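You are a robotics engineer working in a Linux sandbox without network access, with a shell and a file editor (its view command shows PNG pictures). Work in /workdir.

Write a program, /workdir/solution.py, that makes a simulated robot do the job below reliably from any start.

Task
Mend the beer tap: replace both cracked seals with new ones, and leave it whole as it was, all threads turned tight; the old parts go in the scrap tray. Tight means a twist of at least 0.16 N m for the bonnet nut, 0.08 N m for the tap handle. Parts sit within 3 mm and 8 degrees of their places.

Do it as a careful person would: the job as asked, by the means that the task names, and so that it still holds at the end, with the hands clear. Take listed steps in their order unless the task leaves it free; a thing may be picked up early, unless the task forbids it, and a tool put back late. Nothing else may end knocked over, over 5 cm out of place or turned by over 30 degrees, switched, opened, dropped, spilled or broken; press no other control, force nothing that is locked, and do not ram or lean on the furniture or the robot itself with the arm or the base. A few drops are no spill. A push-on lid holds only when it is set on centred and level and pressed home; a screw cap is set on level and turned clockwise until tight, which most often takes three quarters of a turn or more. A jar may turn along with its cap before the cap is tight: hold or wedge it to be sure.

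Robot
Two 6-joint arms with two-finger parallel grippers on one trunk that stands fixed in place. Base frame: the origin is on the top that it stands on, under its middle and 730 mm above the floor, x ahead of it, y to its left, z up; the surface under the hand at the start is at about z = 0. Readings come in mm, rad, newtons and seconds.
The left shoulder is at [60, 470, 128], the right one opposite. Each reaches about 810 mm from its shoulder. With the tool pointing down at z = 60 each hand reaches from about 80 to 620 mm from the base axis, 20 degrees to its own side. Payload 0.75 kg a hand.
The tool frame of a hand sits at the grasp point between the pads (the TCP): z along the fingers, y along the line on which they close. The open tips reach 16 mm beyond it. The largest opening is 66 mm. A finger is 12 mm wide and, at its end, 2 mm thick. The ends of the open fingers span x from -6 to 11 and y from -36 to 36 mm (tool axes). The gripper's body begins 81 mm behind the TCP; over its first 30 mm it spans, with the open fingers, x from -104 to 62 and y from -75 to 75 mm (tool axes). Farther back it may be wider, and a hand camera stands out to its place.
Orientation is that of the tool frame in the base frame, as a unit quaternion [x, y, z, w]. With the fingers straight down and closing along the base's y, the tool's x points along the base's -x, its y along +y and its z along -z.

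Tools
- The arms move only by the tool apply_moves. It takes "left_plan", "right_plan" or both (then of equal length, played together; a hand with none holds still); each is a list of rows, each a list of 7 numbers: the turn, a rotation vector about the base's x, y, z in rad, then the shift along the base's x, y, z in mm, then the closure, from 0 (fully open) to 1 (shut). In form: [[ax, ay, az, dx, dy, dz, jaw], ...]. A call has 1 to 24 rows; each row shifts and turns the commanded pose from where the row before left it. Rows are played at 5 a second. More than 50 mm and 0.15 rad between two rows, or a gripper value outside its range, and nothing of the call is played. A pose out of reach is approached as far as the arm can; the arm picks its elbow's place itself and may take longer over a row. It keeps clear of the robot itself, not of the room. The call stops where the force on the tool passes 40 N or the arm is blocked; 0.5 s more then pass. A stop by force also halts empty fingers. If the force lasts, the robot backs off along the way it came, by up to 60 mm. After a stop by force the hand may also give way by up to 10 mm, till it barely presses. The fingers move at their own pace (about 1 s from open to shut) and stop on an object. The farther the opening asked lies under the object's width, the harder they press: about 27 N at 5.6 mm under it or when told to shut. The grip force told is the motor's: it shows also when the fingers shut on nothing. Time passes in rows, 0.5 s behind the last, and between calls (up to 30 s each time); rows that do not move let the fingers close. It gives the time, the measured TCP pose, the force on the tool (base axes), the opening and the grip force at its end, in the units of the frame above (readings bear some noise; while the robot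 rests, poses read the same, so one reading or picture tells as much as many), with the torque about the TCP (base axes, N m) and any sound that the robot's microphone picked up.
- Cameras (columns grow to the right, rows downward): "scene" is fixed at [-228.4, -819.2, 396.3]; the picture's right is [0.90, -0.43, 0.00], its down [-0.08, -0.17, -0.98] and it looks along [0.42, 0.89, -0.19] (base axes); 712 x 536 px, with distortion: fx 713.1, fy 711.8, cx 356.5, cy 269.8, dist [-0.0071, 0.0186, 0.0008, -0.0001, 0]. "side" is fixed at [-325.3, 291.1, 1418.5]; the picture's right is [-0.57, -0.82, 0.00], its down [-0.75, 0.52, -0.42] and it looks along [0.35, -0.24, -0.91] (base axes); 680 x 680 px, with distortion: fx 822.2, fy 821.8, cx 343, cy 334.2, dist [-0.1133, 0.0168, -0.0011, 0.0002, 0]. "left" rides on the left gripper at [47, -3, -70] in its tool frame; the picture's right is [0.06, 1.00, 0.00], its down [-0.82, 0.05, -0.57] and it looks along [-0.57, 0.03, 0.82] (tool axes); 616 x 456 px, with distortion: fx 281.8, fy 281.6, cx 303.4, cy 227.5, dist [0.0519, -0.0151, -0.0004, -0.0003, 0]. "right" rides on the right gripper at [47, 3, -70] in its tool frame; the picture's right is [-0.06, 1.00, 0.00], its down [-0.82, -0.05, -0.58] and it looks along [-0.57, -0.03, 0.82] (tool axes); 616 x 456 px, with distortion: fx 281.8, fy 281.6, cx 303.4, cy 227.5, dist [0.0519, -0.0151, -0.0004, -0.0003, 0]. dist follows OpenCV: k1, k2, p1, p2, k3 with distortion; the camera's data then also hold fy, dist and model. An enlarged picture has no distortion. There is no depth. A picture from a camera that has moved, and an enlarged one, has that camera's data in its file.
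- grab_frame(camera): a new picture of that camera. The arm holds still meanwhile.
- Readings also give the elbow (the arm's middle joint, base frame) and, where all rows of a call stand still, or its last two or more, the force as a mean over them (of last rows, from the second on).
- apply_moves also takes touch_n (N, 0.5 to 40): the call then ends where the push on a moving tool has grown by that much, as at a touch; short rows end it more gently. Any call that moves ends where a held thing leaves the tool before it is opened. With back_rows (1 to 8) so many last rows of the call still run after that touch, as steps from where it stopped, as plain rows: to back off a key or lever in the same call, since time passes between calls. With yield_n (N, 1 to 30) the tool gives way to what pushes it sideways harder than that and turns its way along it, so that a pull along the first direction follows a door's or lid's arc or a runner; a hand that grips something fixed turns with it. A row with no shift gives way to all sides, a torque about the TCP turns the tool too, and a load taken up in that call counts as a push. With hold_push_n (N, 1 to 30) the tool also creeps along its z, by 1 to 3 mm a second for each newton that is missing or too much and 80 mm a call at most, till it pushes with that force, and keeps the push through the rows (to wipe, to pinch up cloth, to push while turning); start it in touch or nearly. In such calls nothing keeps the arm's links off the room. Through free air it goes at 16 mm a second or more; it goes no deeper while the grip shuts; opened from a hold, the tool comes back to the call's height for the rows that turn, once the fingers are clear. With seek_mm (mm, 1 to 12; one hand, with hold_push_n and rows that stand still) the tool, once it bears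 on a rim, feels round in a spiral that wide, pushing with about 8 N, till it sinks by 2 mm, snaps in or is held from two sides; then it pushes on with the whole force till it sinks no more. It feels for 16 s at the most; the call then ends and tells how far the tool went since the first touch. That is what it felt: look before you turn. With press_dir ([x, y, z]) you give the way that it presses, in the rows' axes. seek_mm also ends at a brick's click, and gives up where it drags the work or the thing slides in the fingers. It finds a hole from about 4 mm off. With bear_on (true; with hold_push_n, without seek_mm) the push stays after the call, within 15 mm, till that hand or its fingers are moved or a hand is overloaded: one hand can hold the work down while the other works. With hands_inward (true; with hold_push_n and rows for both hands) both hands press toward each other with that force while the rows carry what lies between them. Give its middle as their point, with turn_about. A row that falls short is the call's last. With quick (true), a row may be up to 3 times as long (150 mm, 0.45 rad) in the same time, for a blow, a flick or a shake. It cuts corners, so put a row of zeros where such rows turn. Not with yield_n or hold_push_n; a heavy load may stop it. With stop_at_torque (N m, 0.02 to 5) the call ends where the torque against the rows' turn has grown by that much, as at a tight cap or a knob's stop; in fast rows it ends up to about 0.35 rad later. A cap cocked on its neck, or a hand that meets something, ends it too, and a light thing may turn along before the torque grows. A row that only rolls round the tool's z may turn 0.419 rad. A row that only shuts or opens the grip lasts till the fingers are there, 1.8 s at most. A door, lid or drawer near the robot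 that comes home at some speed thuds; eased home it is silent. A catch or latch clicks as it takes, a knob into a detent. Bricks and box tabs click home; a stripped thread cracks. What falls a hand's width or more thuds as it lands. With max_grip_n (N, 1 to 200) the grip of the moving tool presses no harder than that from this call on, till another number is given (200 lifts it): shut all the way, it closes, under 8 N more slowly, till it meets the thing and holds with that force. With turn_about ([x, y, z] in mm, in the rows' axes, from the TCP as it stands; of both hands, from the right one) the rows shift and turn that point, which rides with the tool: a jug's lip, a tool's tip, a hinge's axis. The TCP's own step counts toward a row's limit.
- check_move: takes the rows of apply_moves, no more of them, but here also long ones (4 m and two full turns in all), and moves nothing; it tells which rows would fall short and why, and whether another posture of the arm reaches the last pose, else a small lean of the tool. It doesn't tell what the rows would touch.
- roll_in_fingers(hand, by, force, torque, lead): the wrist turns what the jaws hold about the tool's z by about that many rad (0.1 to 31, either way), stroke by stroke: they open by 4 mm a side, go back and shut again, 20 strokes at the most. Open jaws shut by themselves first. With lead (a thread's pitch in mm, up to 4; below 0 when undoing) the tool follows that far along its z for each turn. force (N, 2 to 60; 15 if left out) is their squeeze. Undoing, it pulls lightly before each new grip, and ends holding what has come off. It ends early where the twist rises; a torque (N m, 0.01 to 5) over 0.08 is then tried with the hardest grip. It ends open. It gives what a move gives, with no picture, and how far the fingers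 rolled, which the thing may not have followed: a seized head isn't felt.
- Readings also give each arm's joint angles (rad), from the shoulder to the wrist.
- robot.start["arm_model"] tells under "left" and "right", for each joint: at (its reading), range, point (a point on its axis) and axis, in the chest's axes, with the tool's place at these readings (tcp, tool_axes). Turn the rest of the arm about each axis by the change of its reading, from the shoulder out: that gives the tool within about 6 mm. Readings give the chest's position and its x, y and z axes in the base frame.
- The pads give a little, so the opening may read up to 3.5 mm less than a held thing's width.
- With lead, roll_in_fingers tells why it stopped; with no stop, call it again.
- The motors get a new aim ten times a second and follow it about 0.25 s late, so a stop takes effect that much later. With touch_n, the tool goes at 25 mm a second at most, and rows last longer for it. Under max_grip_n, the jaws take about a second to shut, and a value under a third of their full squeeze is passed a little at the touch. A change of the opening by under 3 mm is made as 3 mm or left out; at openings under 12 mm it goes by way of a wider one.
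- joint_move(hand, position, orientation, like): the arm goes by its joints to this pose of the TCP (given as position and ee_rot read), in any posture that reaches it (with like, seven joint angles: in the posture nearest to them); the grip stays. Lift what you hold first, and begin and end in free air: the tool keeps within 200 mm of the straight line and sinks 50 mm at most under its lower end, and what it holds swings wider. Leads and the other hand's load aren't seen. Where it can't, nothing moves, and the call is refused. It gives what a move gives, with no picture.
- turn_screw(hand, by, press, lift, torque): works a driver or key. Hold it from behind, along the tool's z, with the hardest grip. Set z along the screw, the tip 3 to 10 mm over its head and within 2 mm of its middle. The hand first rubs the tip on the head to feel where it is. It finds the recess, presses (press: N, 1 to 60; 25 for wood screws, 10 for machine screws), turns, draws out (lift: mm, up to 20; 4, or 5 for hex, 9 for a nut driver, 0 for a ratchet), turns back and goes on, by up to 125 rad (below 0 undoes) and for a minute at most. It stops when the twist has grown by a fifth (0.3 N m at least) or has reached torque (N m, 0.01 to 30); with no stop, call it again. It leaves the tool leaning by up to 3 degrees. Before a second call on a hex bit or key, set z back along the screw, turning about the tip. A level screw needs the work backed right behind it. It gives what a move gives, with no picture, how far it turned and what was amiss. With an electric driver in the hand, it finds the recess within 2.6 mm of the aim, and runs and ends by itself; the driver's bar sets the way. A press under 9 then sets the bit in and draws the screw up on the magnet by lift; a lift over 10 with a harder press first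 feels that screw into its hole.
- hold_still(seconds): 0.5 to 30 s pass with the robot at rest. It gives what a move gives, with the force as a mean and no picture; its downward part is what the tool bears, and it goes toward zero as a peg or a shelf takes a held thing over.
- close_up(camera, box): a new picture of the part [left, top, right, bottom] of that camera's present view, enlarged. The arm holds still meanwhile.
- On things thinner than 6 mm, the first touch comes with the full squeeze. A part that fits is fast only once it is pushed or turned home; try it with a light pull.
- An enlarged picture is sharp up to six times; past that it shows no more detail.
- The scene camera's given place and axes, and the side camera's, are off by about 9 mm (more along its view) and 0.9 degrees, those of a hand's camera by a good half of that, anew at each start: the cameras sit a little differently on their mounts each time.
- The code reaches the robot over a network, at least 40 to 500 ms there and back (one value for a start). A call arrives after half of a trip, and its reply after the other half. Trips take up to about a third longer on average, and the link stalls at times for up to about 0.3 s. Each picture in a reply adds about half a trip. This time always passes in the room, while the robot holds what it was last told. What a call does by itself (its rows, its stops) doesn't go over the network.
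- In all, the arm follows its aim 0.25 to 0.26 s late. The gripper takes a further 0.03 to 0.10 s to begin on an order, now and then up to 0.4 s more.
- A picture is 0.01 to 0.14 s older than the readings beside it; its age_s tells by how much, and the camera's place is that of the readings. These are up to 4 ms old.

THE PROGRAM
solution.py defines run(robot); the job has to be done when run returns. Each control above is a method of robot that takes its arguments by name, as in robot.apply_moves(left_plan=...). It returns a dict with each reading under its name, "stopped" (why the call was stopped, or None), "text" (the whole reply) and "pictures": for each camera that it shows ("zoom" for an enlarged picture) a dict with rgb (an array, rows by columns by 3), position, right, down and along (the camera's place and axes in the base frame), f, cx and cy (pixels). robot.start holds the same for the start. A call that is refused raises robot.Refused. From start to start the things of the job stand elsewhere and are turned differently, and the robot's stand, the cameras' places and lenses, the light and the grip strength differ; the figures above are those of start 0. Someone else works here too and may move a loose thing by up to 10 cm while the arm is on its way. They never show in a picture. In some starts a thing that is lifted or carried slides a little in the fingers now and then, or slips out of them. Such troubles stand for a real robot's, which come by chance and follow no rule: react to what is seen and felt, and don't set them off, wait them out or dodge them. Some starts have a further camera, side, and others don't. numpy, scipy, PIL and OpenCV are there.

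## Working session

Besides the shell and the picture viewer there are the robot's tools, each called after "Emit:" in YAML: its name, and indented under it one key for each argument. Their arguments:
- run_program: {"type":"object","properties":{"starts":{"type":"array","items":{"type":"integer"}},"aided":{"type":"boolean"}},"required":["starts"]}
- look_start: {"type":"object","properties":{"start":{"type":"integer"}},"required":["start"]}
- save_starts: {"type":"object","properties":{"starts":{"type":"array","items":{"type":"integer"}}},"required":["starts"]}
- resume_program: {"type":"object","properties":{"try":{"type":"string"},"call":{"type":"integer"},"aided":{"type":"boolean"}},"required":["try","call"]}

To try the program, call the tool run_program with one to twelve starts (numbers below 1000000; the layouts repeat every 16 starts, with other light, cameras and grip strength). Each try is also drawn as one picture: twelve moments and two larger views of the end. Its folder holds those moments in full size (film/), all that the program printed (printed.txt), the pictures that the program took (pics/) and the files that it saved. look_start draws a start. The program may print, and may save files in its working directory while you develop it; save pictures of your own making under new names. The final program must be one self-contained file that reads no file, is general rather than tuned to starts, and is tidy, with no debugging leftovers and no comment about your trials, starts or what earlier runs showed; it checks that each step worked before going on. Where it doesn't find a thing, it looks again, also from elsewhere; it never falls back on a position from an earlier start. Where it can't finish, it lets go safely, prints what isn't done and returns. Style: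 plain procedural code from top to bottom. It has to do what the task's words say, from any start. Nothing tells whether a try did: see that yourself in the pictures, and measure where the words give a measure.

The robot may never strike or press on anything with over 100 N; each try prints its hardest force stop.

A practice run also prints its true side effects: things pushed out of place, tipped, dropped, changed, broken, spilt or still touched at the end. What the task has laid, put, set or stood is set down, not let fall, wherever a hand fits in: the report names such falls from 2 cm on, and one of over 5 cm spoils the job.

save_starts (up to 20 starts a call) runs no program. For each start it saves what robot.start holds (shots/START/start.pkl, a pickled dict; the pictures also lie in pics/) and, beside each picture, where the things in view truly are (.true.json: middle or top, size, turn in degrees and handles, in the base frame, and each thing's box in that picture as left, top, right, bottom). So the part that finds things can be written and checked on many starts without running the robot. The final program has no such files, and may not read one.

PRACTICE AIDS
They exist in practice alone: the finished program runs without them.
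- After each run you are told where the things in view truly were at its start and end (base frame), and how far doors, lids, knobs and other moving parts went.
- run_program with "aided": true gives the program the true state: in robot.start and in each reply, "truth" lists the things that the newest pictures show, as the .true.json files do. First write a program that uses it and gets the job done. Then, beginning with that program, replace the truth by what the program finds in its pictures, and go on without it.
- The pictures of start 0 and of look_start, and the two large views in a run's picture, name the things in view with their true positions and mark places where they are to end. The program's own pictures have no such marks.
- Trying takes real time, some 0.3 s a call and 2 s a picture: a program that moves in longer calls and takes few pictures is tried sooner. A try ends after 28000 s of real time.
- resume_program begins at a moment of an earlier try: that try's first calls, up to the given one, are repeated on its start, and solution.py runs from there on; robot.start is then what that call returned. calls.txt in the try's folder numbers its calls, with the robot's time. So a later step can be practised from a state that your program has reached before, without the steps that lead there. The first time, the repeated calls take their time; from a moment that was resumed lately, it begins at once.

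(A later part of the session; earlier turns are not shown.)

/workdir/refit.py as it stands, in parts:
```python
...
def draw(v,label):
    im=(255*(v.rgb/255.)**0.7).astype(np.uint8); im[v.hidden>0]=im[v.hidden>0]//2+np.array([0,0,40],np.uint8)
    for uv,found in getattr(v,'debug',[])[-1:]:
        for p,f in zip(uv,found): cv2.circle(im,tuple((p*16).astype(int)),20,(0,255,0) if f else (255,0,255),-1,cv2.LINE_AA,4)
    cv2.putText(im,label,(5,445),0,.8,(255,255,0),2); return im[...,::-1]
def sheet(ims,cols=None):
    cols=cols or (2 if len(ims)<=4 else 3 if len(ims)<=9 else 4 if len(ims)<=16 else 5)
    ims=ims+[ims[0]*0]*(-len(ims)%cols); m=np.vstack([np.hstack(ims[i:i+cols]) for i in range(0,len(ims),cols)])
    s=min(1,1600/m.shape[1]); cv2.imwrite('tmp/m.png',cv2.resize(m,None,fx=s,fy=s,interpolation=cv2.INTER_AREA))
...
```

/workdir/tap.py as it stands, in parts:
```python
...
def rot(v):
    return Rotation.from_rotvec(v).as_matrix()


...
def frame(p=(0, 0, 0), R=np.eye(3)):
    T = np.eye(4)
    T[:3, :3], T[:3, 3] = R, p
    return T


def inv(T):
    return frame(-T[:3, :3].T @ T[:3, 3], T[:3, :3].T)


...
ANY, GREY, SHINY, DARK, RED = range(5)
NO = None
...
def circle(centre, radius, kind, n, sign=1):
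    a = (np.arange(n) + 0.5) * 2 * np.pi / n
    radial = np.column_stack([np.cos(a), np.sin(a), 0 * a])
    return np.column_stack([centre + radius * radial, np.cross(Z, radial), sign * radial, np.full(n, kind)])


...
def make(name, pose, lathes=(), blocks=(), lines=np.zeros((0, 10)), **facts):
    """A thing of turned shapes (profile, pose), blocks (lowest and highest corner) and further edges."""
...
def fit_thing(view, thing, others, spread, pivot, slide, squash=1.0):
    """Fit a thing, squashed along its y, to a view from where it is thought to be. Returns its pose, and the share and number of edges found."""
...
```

```bash
cd /workdir && cat > tmp/st.py <<'EOF'
import glob,re,numpy as np
for f in sorted(glob.glob('runs/07[1-9]_start*/notes.txt')+glob.glob('runs/08[37]_start*/notes.txt')):
    step=None; S={}
    for l in open(f):
        m=re.match(r'\d+ == (\d+)',l)
        if m: step=int(m[1])
        if step in (8,9,10,11):
            d=S.setdefault(step,dict(sw=[],desc=0,catch=[],last=None))
            if 'in hand' in l: d['sw'].append(abs(float(l.split('[')[-1].split()[1])))
            m=re.search(r'down (\S+) \[(\S+) (\S+) (\S+)\] (\S+)',l)
            if m:
                h,a,load=float(m[1]),float(m[4]),float(m[5])
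                if h in (31,34,44,11) and load==0: d['desc']+=1
                if a>4.5 and load>=3: d['catch'].append(round(a))
    print(f[5:17],' | '.join('%d: n%d sw%.0f %s'%(k,d['desc'],max(d['sw'],default=0),d['catch'][:6] or '') for k,d in S.items()))
EOF
./py tmp/st.py
```

```text
071_start60/ 
071_start61/ 
071_start62/ 
071_start63/ 
071_start64/ 
071_start65/ 
071_start67/ 
071_start74/ 
072_start60/ 8: n1 sw2  | 9: n2 sw0  | 10: n1 sw0  | 11: n1 sw0 
072_start61/ 
072_start62/ 8: n1 sw8  | 9: n1 sw7  | 10: n1 sw0  | 11: n1 sw2 
072_start63/ 
072_start64/ 8: n1 sw6  | 9: n2 sw17  | 10: n1 sw0  | 11: n1 sw1 
072_start65/ 8: n1 sw2  | 9: n1 sw18  | 10: n2 sw0 [10, 5] | 11: n1 sw0 
072_start67/ 8: n1 sw0  | 9: n1 sw1  | 10: n2 sw0 [29, 12, 12, 12] | 11: n1 sw1 
072_start74/ 
073_start36/ 
074_start49/ 
075_start61/ 8: n1 sw1  | 9: n1 sw3  | 10: n1 sw0  | 11: n1 sw0 
075_start63/ 8: n1 sw1 [7] | 9: n1 sw29  | 10: n1 sw1  | 11: n1 sw0 
075_start66/ 8: n1 sw8 [21] | 9: n1 sw7  | 10: n1 sw0  | 11: n1 sw1 
075_start68/ 8: n1 sw8  | 9: n1 sw7  | 10: n1 sw0  | 11: n1 sw2 
075_start69/ 8: n1 sw0 [19, 19] | 9: n1 sw2  | 10: n1 sw2 [15, 15] | 11: n1 sw0 
075_start70/ 8: n1 sw22  | 9: n1 sw16  | 10: n1 sw0  | 11: n1 sw1 
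075_start71/ 8: n1 sw1  | 9: n1 sw1  | 10: n2 sw1 [13, 12, 12] | 11: n1 sw0 
075_start72/ 8: n1 sw13  | 9: n1 sw26  | 10: n1 sw0  | 11: n1 sw0 
075_start73/ 8: n1 sw7  | 9: n1 sw8  | 10: n5 sw6 [10, 10, 10, 13, 13, 13] | 11: n1 sw1 
075_start74/ 8: n1 sw1  | 9: n1 sw24  | 10: n1 sw6  | 11: n1 sw0 
077_start111 8: n1 sw1  | 9: n1 sw23  | 10: n1 sw0  | 11: n1 sw1 
077_start75/ 8: n4 sw5 [20, 20, 20, 19, 19, 19] | 9: n1 sw1  | 10: n1 sw0  | 11: n1 sw0 
077_start76/ 8: n1 sw2  | 9: n1 sw0  | 10: n1 sw0  | 11: n1 sw0 
077_start77/ 8: n1 sw0  | 9: n1 sw4  | 10: n1 sw0  | 11: n1 sw0 
077_start78/ 8: n1 sw9  | 9: n1 sw7  | 10: n1 sw0  | 11: n1 sw0 
077_start79/ 8: n1 sw1  | 9: n1 sw15  | 10: n1 sw0  | 11: n1 sw0 
077_start80/ 
077_start81/ 8: n1 sw1 [21] | 9: n0 sw0 
077_start82/ 8: n1 sw8  | 9: n1 sw7  | 10: n1 sw0  | 11: n1 sw0 
077_start83/ 8: n1 sw1  | 9: n1 sw0  | 10: n1 sw0  | 11: n1 sw0 
077_start88/ 8: n1 sw1  | 9: n2 sw32  | 10: n1 sw0  | 11: n1 sw0 
077_start89/ 8: n1 sw9  | 9: n1 sw8  | 10: n1 sw0  | 11: n1 sw0 
078_start80/ 8: n1 sw7  | 9: n1 sw16  | 10: n1 sw0  | 11: n1 sw0 
078_start81/ 8: n1 sw0  | 9: n1 sw23  | 10: n1 sw0  | 11: n1 sw0 
078_start84/ 8: n1 sw8  | 9: n1 sw6  | 10: n1 sw1  | 11: n1 sw0 
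078_start85/ 8: n1 sw1  | 9: n1 sw1  | 10: n2 sw0 [13, 13, 13] | 11: n1 sw0 
078_start86/ 8: n1 sw25  | 9: n1 sw15  | 10: n4 sw11 [13, 13, 12, 29, 24, 24] | 11: n1 sw1 
078_start87/ 8: n1 sw6  | 9: n2 sw1  | 10: n1 sw2  | 11: n1 sw1 
078_start90/ 8: n1 sw2  | 9: n1 sw15  | 10: n1 sw0  | 11: n1 sw0 
078_start91/ 8: n2 sw1 [19, 19, 19] | 9: n1 sw1  | 10: n1 sw0  | 11: n1 sw0 
078_start95/ 8: n1 sw1  | 9: n1 sw31 [26] | 10: n1 sw0  | 11: n1 sw0 
078_start96/ 8: n3 sw8 [20, 20, 20, 20, 20, 20] | 9: n2 sw16  | 10: n2 sw0 [13, 13, 13] | 11: n1 sw0 
078_start97/ 8: n1 sw1 [19] | 9: n1 sw18  | 10: n1 sw0  | 11: n1 sw0 
078_start99/ 8: n1 sw0  | 9: n1 sw1  | 10: n1 sw0  | 11: n1 sw1 
079_start80/ 
083_start112 8: n2 sw10 [19, 19, 19] | 9: n1 sw16  | 10: n1 sw0  | 11: n1 sw0 
083_start113 8: n1 sw4  | 9: n1 sw18  | 10: n1 sw0  | 11: n1 sw0 
083_start115 8: n1 sw0  | 9: n1 sw0  | 10: n1 sw0  | 11: n1 sw0 
083_start116 8: n1 sw8  | 9: n1 sw7  | 10: n1 sw0  | 11: n1 sw1 
083_start117 8: n1 sw3  | 9: n1 sw1  | 10: n2 sw0 [10] | 11: n1 sw0 
083_start121 8: n2 sw8 [21, 21, 21] | 9: n1 sw8  | 10: n1 sw0  | 11: n1 sw0 
083_start122 8: n1 sw1  | 9: n1 sw1  | 10: n2 sw2 [28, 15, 15, 15] | 11: n1 sw1 
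083_start123 8: n2 sw1 [19, 19, 19] | 9: n1 sw1  | 10: n1 sw0  | 11: n1 sw0 
083_start125 8: n1 sw0  | 9: n1 sw4  | 10: n3 sw15 [30, 26, 23, 23, 22, 30] | 11: n1 sw0 
083_start127 8: n2 sw2 [20, 19, 19] | 9: n1 sw22  | 10: n3 sw10 [28, 24, 24, 24] | 11: n1 sw0 
083_start85/ 8: n2 sw1 [20, 20, 20] | 9: n1 sw1  | 10: n1 sw2 [13] | 11: n1 sw0 
083_start99/ 8: n1 sw1  | 9: n1 sw0  | 10: n1 sw0  | 11: n1 sw1 
087_start128 8: n1 sw8  | 9: n1 sw17 [13] | 10: n1 sw0  | 11: n1 sw0 
087_start129 8: n1 sw1  | 9: n1 sw21  | 10: n1 sw0  | 11: n1 sw0 
087_start130 8: n1 sw8  | 9: n1 sw7  | 10: n1 sw0  | 11: n1 sw0 
087_start131 8: n2 sw0 [20, 20, 20] | 9: n0 sw0 [16]
087_start133 8: n1 sw0  | 9: n1 sw1  | 10: n1 sw0  | 11: n1 sw0 
087_start136 8: n1 sw1  | 9: n1 sw37  | 10: n1 sw0 [12, 13] | 11: n1 sw0 
087_start137 8: n1 sw7  | 9: n1 sw8  | 10: n1 sw1  | 11: n1 sw0 
087_start140 8: n1 sw2  | 9: n1 sw1 [41, 34, 26, 20, 16, 10] | 10: n1 sw0  | 11: n1 sw0 
087_start142 8: n1 sw8  | 9: n1 sw6  | 10: n1 sw0  | 11: n1 sw0 
087_start143 8: n1 sw1  | 9: n1 sw23  | 10: n1 sw0  | 11: n1 sw0 
087_start145 8: n3 sw2 [19, 19, 19, 20, 20, 20] | 9: n1 sw19  | 10: n1 sw0 [10] | 11: n1 sw2 [5]
087_start147 8: n1 sw0  | 9: n1 sw16  | 10: n3 sw22 [21, 20, 20, 33, 31, 14] | 11: n42 sw3 
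```

```bash
cd /workdir && cat > tmp/ms.py <<'EOF'
import json,cv2,numpy as np
im=cv2.imread('start0/pics/000_scene.png'); c=json.load(open('start0/pics/000_scene.json')); print({k:v for k,v in c.items() if k!='truth'})
R=np.array([c['right'],c['down'],c['along']]); p=np.array(c['position'])
def px(P):
    q=R@(np.array(P,float)-p); return np.array([c['f']*q[0]/q[2]+c['cx'],c['f']*q[1]/q[2]+c['cy']])
S=4; big=cv2.resize((255*(im/255.)**0.6).astype(np.uint8),None,fx=S,fy=S,interpolation=cv2.INTER_CUBIC)
for z in range(0,320,20):
    for x in range(-100,61,20):
        cv2.circle(big,tuple(((px([x,0,z])+0.5)*S).astype(int)),3 if x else 5,(0,255,0) if z%100 else (0,0,255),-1)
o=(px([0,0,0])*S).astype(int); cv2.imwrite('tmp/m.png',big[max(o[1]-1050,0):o[1]+130,max(o[0]-450,0):o[0]+450])
EOF
python tmp/ms.py
```

```text
{'position': [-228.4, -819.2, 396.3], 'right': [0.9047, -0.426, 0.0], 'down': [-0.0798, -0.1695, -0.9823], 'along': [0.4185, 0.8887, -0.1874], 'f': 713.1, 'cx': 356.5, 'cy': 269.8, 'fy': 711.8, 'dist': [-0.0071, 0.0186, 0.0008, -0.0001, 0], 'model': 'radial', 'age_s': 0.048}
```

View /workdir/tmp/m.png

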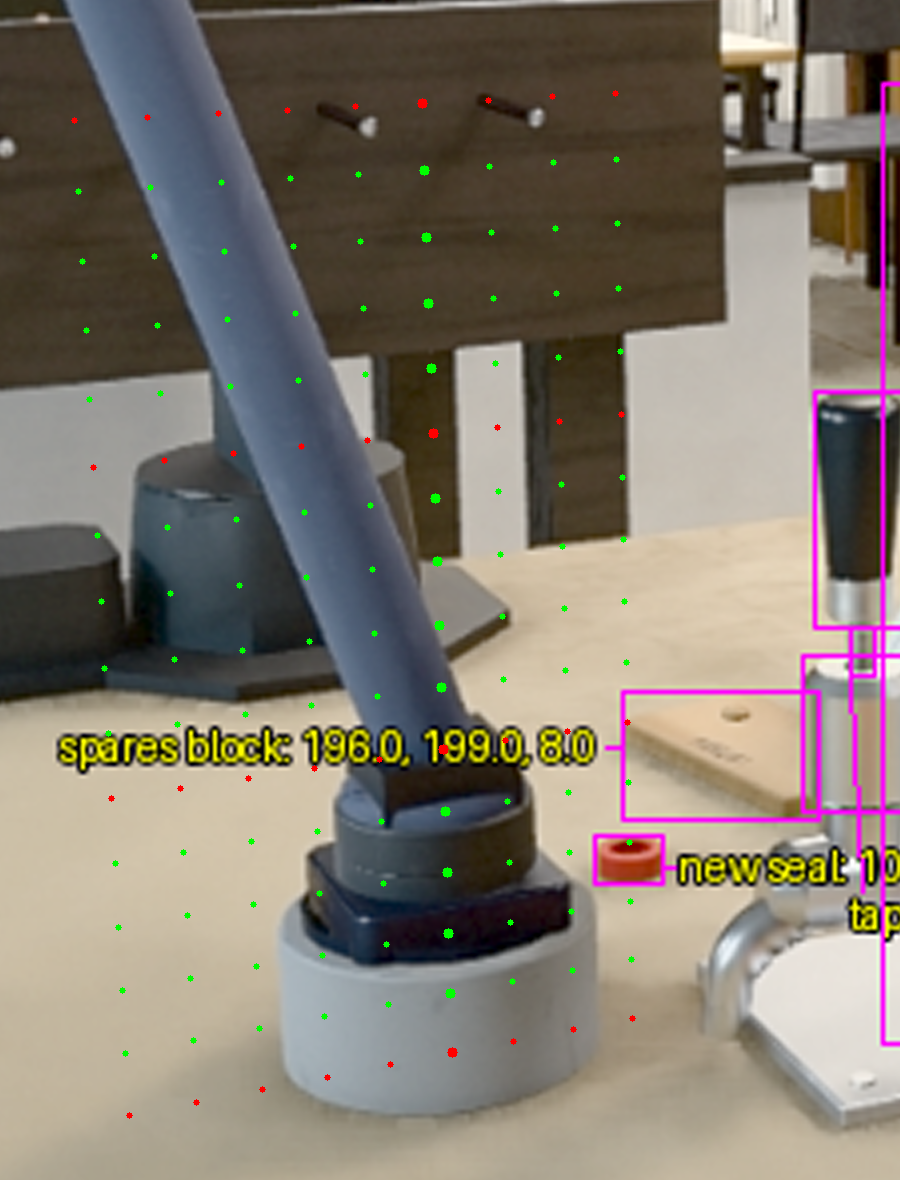

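```bash
cd /workdir && cat > tmp/mf.py <<'EOF'
from refit import *
import glob,re,sys
def robot(r,h):
    foot=[(0,0,NO,NO),(r,0,GREY,GREY),(r,h,GREY,NO),(0,h,NO,NO)]
    mast=[[(-36,-36,0),(36,36,62)],[(-29,-29,0),(29,29,110)],[(-150,-22,0),(15,22,500)]]
    mast[0][0]=(-36,-36,43)
    return make("robot",frame(),[(foot,frame())],mast)
ims=[]
for d in sorted(glob.glob('runs/08[37]_start*')):
    s=[l for l in open(d+'/notes.txt') if 'SURVEY' in l][0]
    tp=np.array(re.search(r'\[(.*?)\]',s)[1].split(),float); yaw=np.radians(float(s.split(']')[1].split()[0])); want=tp-rot(yaw*Z)@(np.round(tp/25)*25)
    out=[]
    for f in sorted(glob.glob(d+'/view_003[01]_*.pkl'),key=lambda f:int(f.split('_')[-1][:-4])):
        v=load(f)
        if v.name!='tap' or v.call[4]!=12: continue
        sh,n=float(v.label.split()[1]),int(v.label.split()[2]); ok=sh>0.7 and n>=60
        if ok: v.pose=v.prior@inv(v.T)@v.pose
        v.debug=[]
        T,share,count=fit_thing(v,robot(float(sys.argv[1]),float(sys.argv[2])),[],[0.001]*3+[10,10,0.1],0*Z,25)
        if count: out.append('%s %.2f %d %s'%('T' if ok else '-',share,count,(T[:2,3]-want[:2]).round(1))); ims.append(draw(v,d[-8:])[:228])
    print(d[-8:],want[:2].round(1),' | '.join(out))
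sheet(ims[:30],3)
EOF
./py tmp/mf.py 47 42
```

```text
start112 [1.9 4.3] T 0.70 85 [4.1 1.5] | T 0.76 84 [ 4.  -1.3]
start113 [-0.3  7.8] T 0.85 94 [4.2 0.6] | T 0.90 79 [ 4.2 -1.3]
start115 [ 2.2 15.8] T 0.55 51 [ -5.3 -14.7] | T 0.69 85 [ 4.8 -0.1] | T 0.26 19 [ 24.4 -14.1]
start116 [ 5.3 -5. ] T 0.74 86 [4.2 2. ] | T 0.65 87 [ 6.6 -1.3]
start117 [2.8 5.1] T 0.39 40 [ -3.4 -11.6] | T 0.74 84 [4.4 0.4]
start121 [-1.6  4.1] T 0.82 73 [4.3 0.9] | T 0.68 82 [ 5.  -1.1] | T 0.20 12 [22.7 -1.6]
start122 [ 2.  -1.1] T 0.87 96 [5.  1.8] | - 0.67 89 [11.6 17.7]
start123 [-11.2   0.4] T 0.94 65 [4.4 1.1] | T 0.83 70 [ 5.4 -1. ]
start125 [-1.7  1.9] T 0.85 92 [ 5.3 -1.1] | - 0.88 67 [  4.9 -14.6]
start127 [-4.4  2.8] T 0.84 88 [5.1 1.4] | T 0.86 70 [ 4.4 -1.9]
_start85 [3.6 4.7] T 0.49 51 [ -4.7 -11. ] | T 0.75 82 [4.5 0.9]
_start99 [ 3.7 16.1] T 0.48 48 [ -3.5 -12.1] | - 0.68 83 [-2.2 12.6]
start128 [2.2 4.3] T 0.78 94 [4.1 1. ] | T 0.83 85 [ 4.  -1.2]
start129 [-0.6  8. ] T 0.89 89 [4.1 0.5] | T 0.89 84 [ 3.8 -1.3]
start130 [-0.5  2.1] T 0.95 91 [4.2 0.8] | T 0.71 82 [ 5.  -1.3]
start131 [ 3.8 14.6] T 0.88 92 [ 4.2 -0.1] | - 0.72 86 [-2.2 12. ]
start133 [1.3 7.3] T 0.67 67 [-0.2 -4.5] | T 0.72 85 [3.7 0.7]
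start136 [-0.2 -8.7] T 0.95 79 [3.8 0.6] | T 0.88 88 [ 4.3 -0.9]
start137 [-3.3  3.8] T 0.96 89 [3.8 0.5] | T 0.75 82 [ 6.8 -1. ]
start140 [ 0.6 -3.6] T 0.93 85 [4.4 1.4] | T 0.65 84 [ 4.7 -0.8]
start142 [3.5 1.6] T 0.46 51 [ -7.7 -11.1] | T 0.73 83 [ 5.8 -1.9]
start143 [-2.3  3.8] T 0.91 93 [4.6 1.2] | T 0.92 77 [ 3.9 -1.5]
start145 [-0.6  7.7] T 0.76 81 [4.  0.2] | T 0.81 74 [ 3.8 -1.9]
start147 [ 3.6 16.6] T 0.42 42 [-6.7  1.7] | T 0.67 85 [ 4.1 -0.5] | T 0.20 15 [ 23.8 -14.4]
```

View /workdir/tmp/m.png

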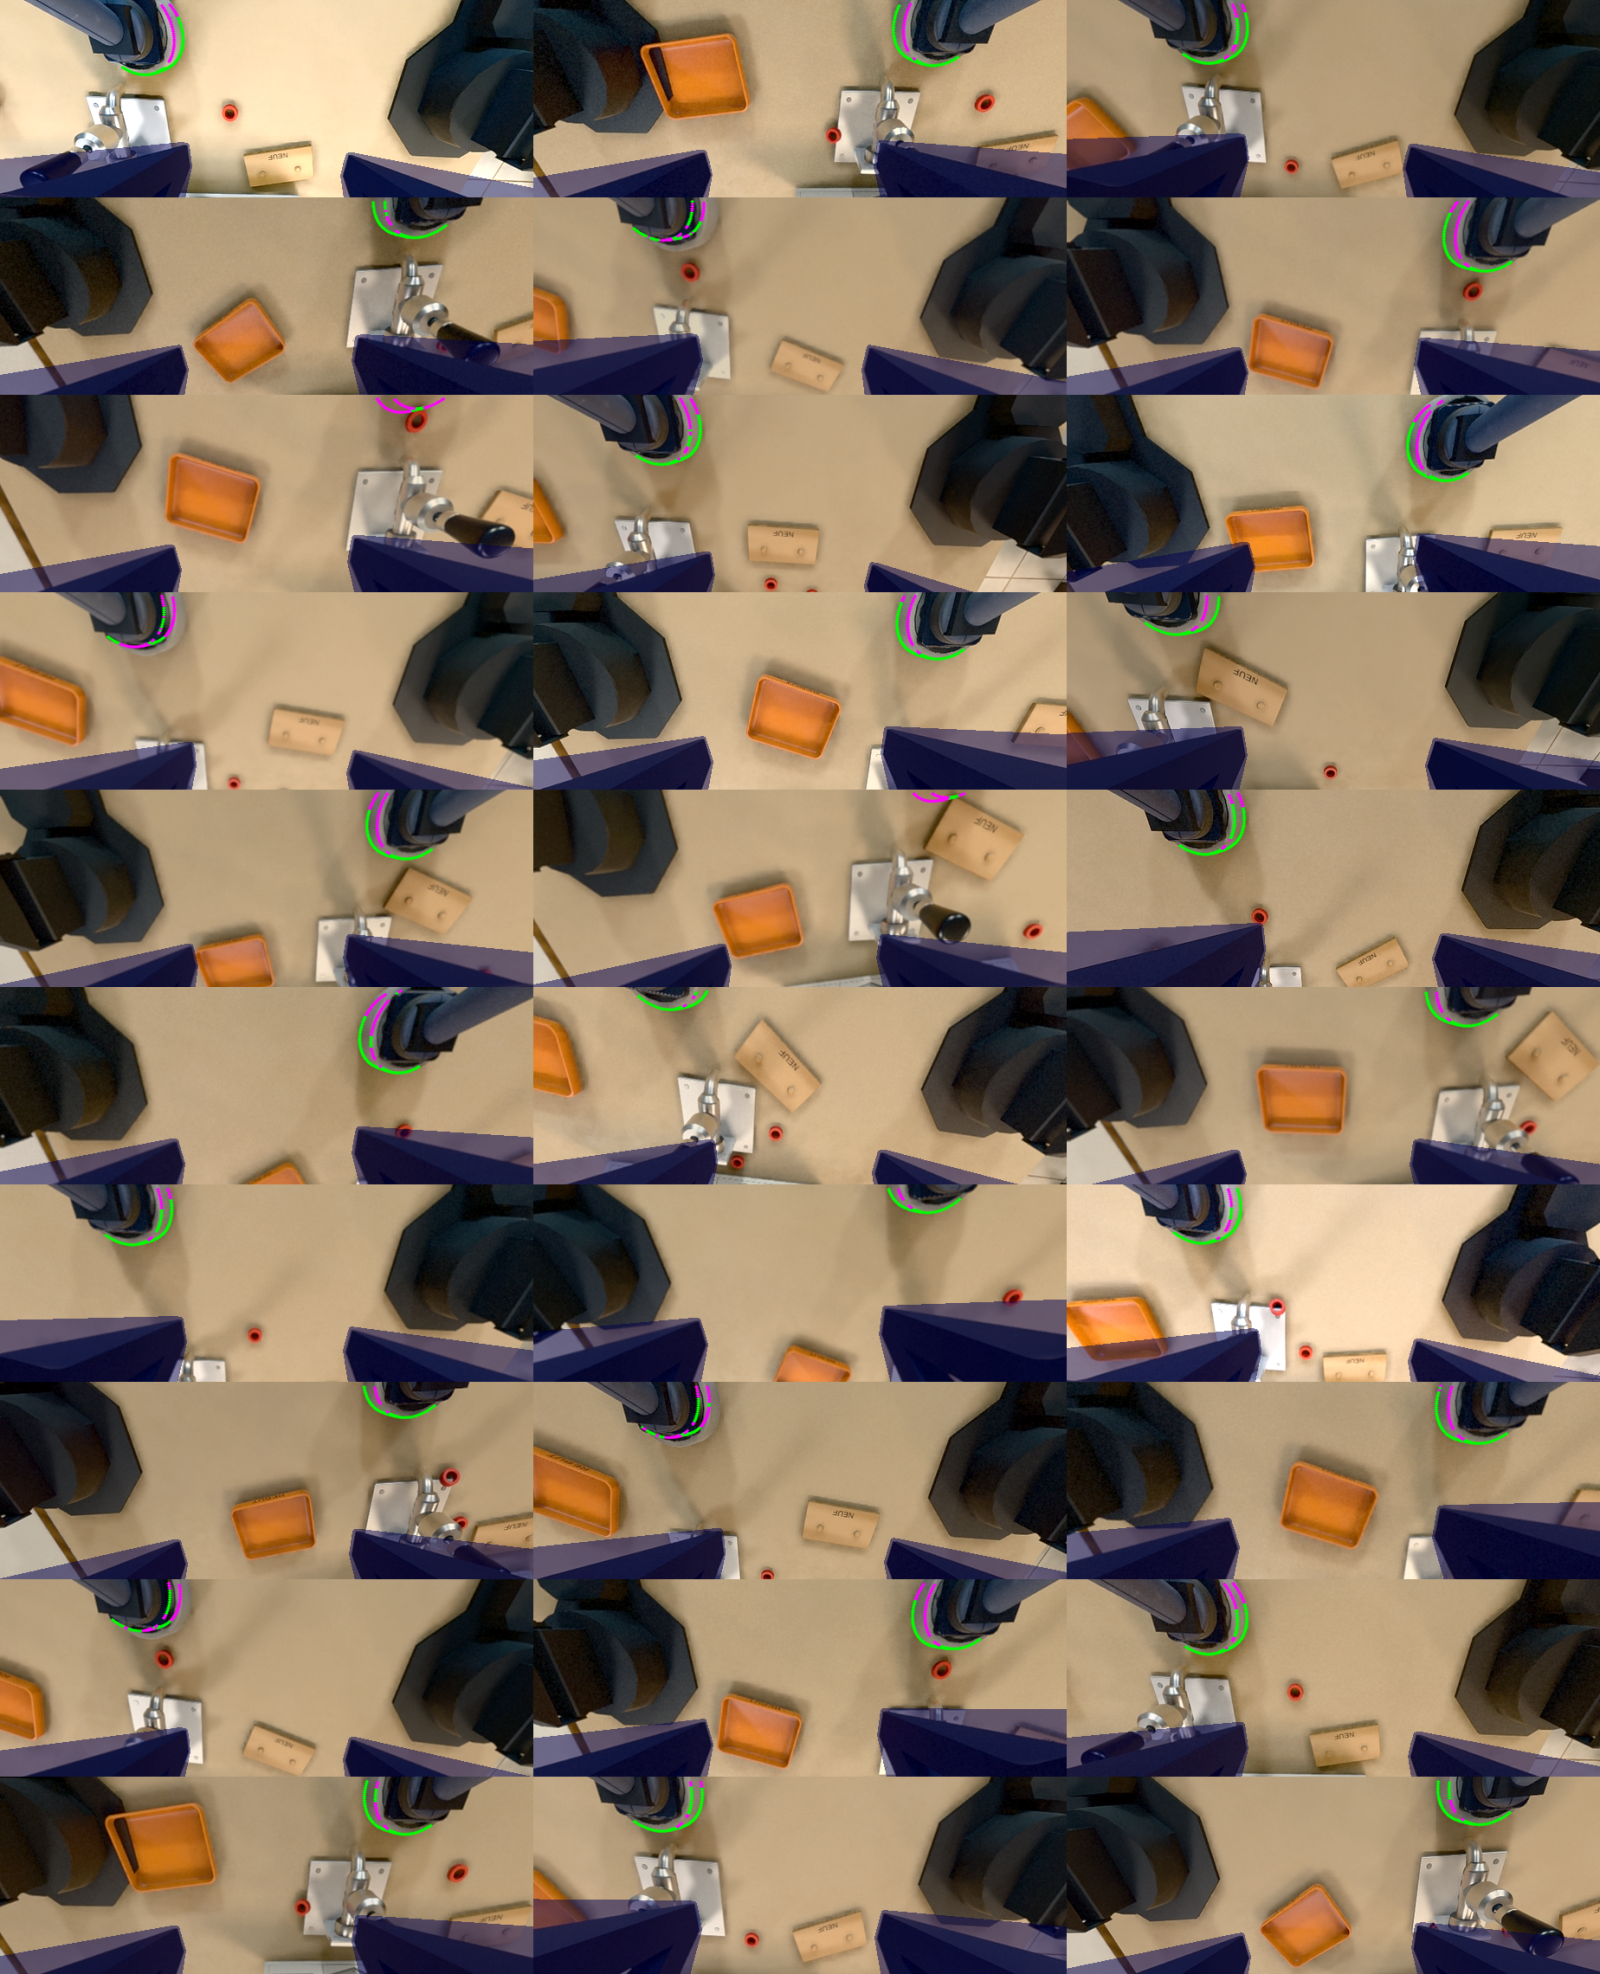

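```bash
cd /workdir && sed -i 's/(r,h,GREY,NO)/(r,h,NO,NO)/' tmp/mf.py && ./py tmp/mf.py 50 42
```

```text
start112 [1.9 4.3] T 1.00 67 [ 1.7 -0.8] | T 1.00 60 [1.8 1.1]
start113 [-0.3  7.8] T 1.00 61 [ 1.6 -1.3] | T 1.00 49 [1.5 0.4]
start115 [ 2.2 15.8] T 0.70 38 [ -0.5 -21.9] | T 1.00 68 [2.4 2.3] | T 0.33 15 [ 20.9 -11.8]
start116 [ 5.3 -5. ] T 1.00 64 [1.6 0.2] | T 1.00 78 [4.3 1.2]
start117 [2.8 5.1] T 0.55 30 [-8.7 -1.7] | T 1.00 62 [1.9 2.5]
start121 [-1.6  4.1] T 1.00 50 [ 1.5 -0.5] | T 1.00 66 [2.4 0.9] | T 0.19 8 [19.5 -1.4]
start122 [ 2.  -1.1] T 1.00 60 [2.2 0.3] | - 1.00 76 [ 9.  19.6]
start123 [-11.2   0.4] T 1.00 40 [ 2.2 -1.2] | T 1.00 47 [3.2 1.4]
start125 [-1.7  1.9] T 1.00 59 [ 2.5 -2.6] | - 1.00 43 [  2.4 -12.8]
start127 [-4.4  2.8] T 1.00 58 [ 2.9 -1.1] | T 1.00 45 [2.1 0.4]
_start85 [3.6 4.7] T 0.58 33 [-9.3 -2.2] | T 1.00 60 [1.9 2.9]
_start99 [ 3.7 16.1] T 0.67 38 [ -0.8 -21. ] | - 1.00 68 [-5.1 14.6] | T 0.31 14 [ 20.4 -11.7]
start128 [2.2 4.3] T 1.00 66 [ 1.3 -0.7] | T 1.00 57 [1.7 1.3]
start129 [-0.6  8. ] T 1.00 56 [ 1.3 -1. ] | T 1.00 53 [1.2 0.6]
start130 [-0.5  2.1] T 1.00 53 [ 1.5 -0.9] | T 1.00 63 [2.4 0.8]
start131 [ 3.8 14.6] T 1.00 57 [ 1.3 -1.2] | - 1.00 66 [-5.1 14.1]
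start133 [1.3 7.3] T 0.82 47 [  1.4 -22.5] | T 1.00 64 [1.2 3. ]
start136 [-0.2 -8.7] T 1.00 46 [ 1.1 -1. ] | T 1.00 55 [1.8 1.1]
start137 [-3.3  3.8] T 1.00 52 [ 1.  -0.8] | T 1.00 61 [4.3 1.3]
start140 [ 0.6 -3.6] T 1.00 50 [ 1.8 -0.4] | T 1.00 70 [2.3 1.4]
start142 [3.5 1.6] T 1.00 66 [ 1.3 -1.2] | T 1.00 62 [3.3 0.3]
start143 [-2.3  3.8] T 1.00 57 [ 2.4 -1.4] | T 1.00 47 [1.5 0.6]
start145 [-0.6  7.7] T 1.00 59 [ 1.1 -1. ] | T 1.00 50 [1.2 0.1]
start147 [ 3.6 16.6] T 0.53 29 [ -6.1 -27.4] | T 1.00 69 [1.6 1.8] | T 0.26 12 [ 20.5 -13.2]
```

```bash
cd /workdir && sed -i 's/T,share,count=fit_thing(v,robot(float(sys.argv\[1\]),float(sys.argv\[2\])),\[\],\[0.001\]\*3+\[10,10,0.1\],0\*Z,25)/B=robot(float(sys.argv[1]),float(sys.argv[2])); E=seen_edges(v,B); T,share,count=max((fit_edges(v,frame([x,y,0]),E,frame(),[0.001]*3+[10,10,0.1],0*Z,(5,3,2,1.5)) for x,y in product((-12,-4,4,12),(-16,-8,0,8,16))),key=lambda f:f[1])/' tmp/mf.py && ./py tmp/mf.py 51 42
```

```text
start112 [1.9 4.3] T 1.00 67 [ 1.1 -1.8] | T 1.00 60 [1. 2.]
start113 [-0.3  7.8] T 1.00 61 [ 0.9 -2.3] | T 1.00 49 [0.6 1.1]
start115 [ 2.2 15.8] T 1.00 57 [ 2.  -1.3] | T 1.00 68 [1.8 3.4]
start116 [ 5.3 -5. ] T 1.00 63 [ 0.9 -0.9] | T 1.00 79 [3.9 2.5]
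start117 [2.8 5.1] T 1.00 60 [ 2.7 -0.9] | T 1.00 63 [1.2 3.4]
start121 [-1.6  4.1] T 1.00 50 [ 0.7 -1.2] | T 1.00 65 [1.7 1.9]
start122 [ 2.  -1.1] T 1.00 60 [ 1.5 -0.6] | - 1.00 76 [ 8.4 20.7]
start123 [-11.2   0.4] T 1.00 38 [ 1.5 -1.9] | T 1.00 47 [2.4 2.1]
start125 [-1.7  1.9] T 1.00 59 [ 1.8 -3.5] | - 1.00 43 [  1.5 -12.2]
start127 [-4.4  2.8] T 1.00 58 [ 2.2 -2. ] | T 1.00 45 [1.3 1.1]
_start85 [3.6 4.7] T 1.00 62 [ 1.9 -1.3] | T 1.00 61 [1.1 3.7]
_start99 [ 3.7 16.1] T 1.00 59 [ 1.6 -1.6] | - 0.09 6 [-13.9 -14.5]
start128 [2.2 4.3] T 1.00 67 [ 0.7 -1.7] | T 1.00 57 [0.9 2. ]
start129 [-0.6  8. ] T 1.00 56 [ 0.5 -1.8] | T 1.00 52 [0.4 1.3]
start130 [-0.5  2.1] T 1.00 53 [ 0.7 -1.7] | T 1.00 63 [1.7 1.8]
start131 [ 3.8 14.6] T 1.00 59 [ 0.7 -2.2] | - 0.11 7 [-13.4 -12.9]
start133 [1.3 7.3] T 1.00 58 [ 3.2 -1. ] | T 1.00 64 [0.6 4. ]
start136 [-0.2 -8.7] T 1.00 46 [ 0.3 -1.7] | T 1.00 56 [1. 2.]
start137 [-3.3  3.8] T 1.00 51 [ 0.2 -1.6] | T 1.00 61 [3.5 2.1]
start140 [ 0.6 -3.6] T 1.00 50 [ 1.  -1.2] | T 1.00 71 [1.7 2.5]
start142 [3.5 1.6] T 1.00 66 [ 0.6 -2.3] | T 1.00 63 [2.6 1.2]
start143 [-2.3  3.8] T 1.00 57 [ 1.7 -2.2] | T 1.00 47 [0.7 1.3]
start145 [-0.6  7.7] T 1.00 59 [ 0.4 -1.9] | T 1.00 51 [0.5 0.8]
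start147 [ 3.6 16.6] T 1.00 59 [ 1.6 -1.4] | T 1.00 69 [0.9 2.9]
```

```bash
cd /workdir && grep -H "STOP" runs/07[578]_start*/notes.txt runs/08[37]_start*/notes.txt | grep -v "torque grew\|left the tool\|087_start131" | cut -c6-200 | sed 's/notes.txt//; s/approached as far as the arm can//' | awk -F: '{c[$1]++; if(c[$1]<=3) print}' | head -40
```

```text
075_start69/:583 STOP right ['right hand out of reach, row 3 (row 3: joint 5 at its end (1 is at the shoulder); short by 5.0 mm and 0.0 rad)']
078_start80/:299 STOP right ["right hand out of reach, row 6 (row 6: the arm would meet the robot's body; short by 4.0 mm and 0.0 rad)"]
078_start80/:300 STOP right ["right hand out of reach, row 1 (row 1: the arm would meet the robot's body; short by 6.0 mm and 0.017 rad)"]
078_start80/:301 STOP right ["right hand out of reach, row 1 (row 1: the arm would meet the robot's body; short by 7.0 mm and 0.017 rad)"]
078_start85/:818 STOP right ['right hand out of reach, row 3 (row 3: joint 5 at its end (1 is at the shoulder); short by 7.0 mm and 0.0 rad)']
078_start96/:301 STOP right ["right hand out of reach, row 7 (row 7: the arm would meet the robot's body; short by 4.0 mm and 0.0 rad)"]
078_start96/:302 STOP right ["right hand out of reach, row 3 (row 3: the arm would meet the robot's body; short by 5.0 mm and 0.0 rad)"]
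078_start96/:303 STOP right ["right hand out of reach, row 3 (row 3: the arm would meet the robot's body; short by 7.0 mm and 0.017 rad)"]
083_start113/:423 STOP right stopped in row 15 (right hand): the force on the tool passed its limit at 46 N (the readings are from after the stop); the commanded pose is now the measured
083_start85/:623 STOP right ['right hand out of reach, row 3 (row 3: joint 5 at its end (1 is at the shoulder); short by 8.0 mm and 0.0 rad)']
```

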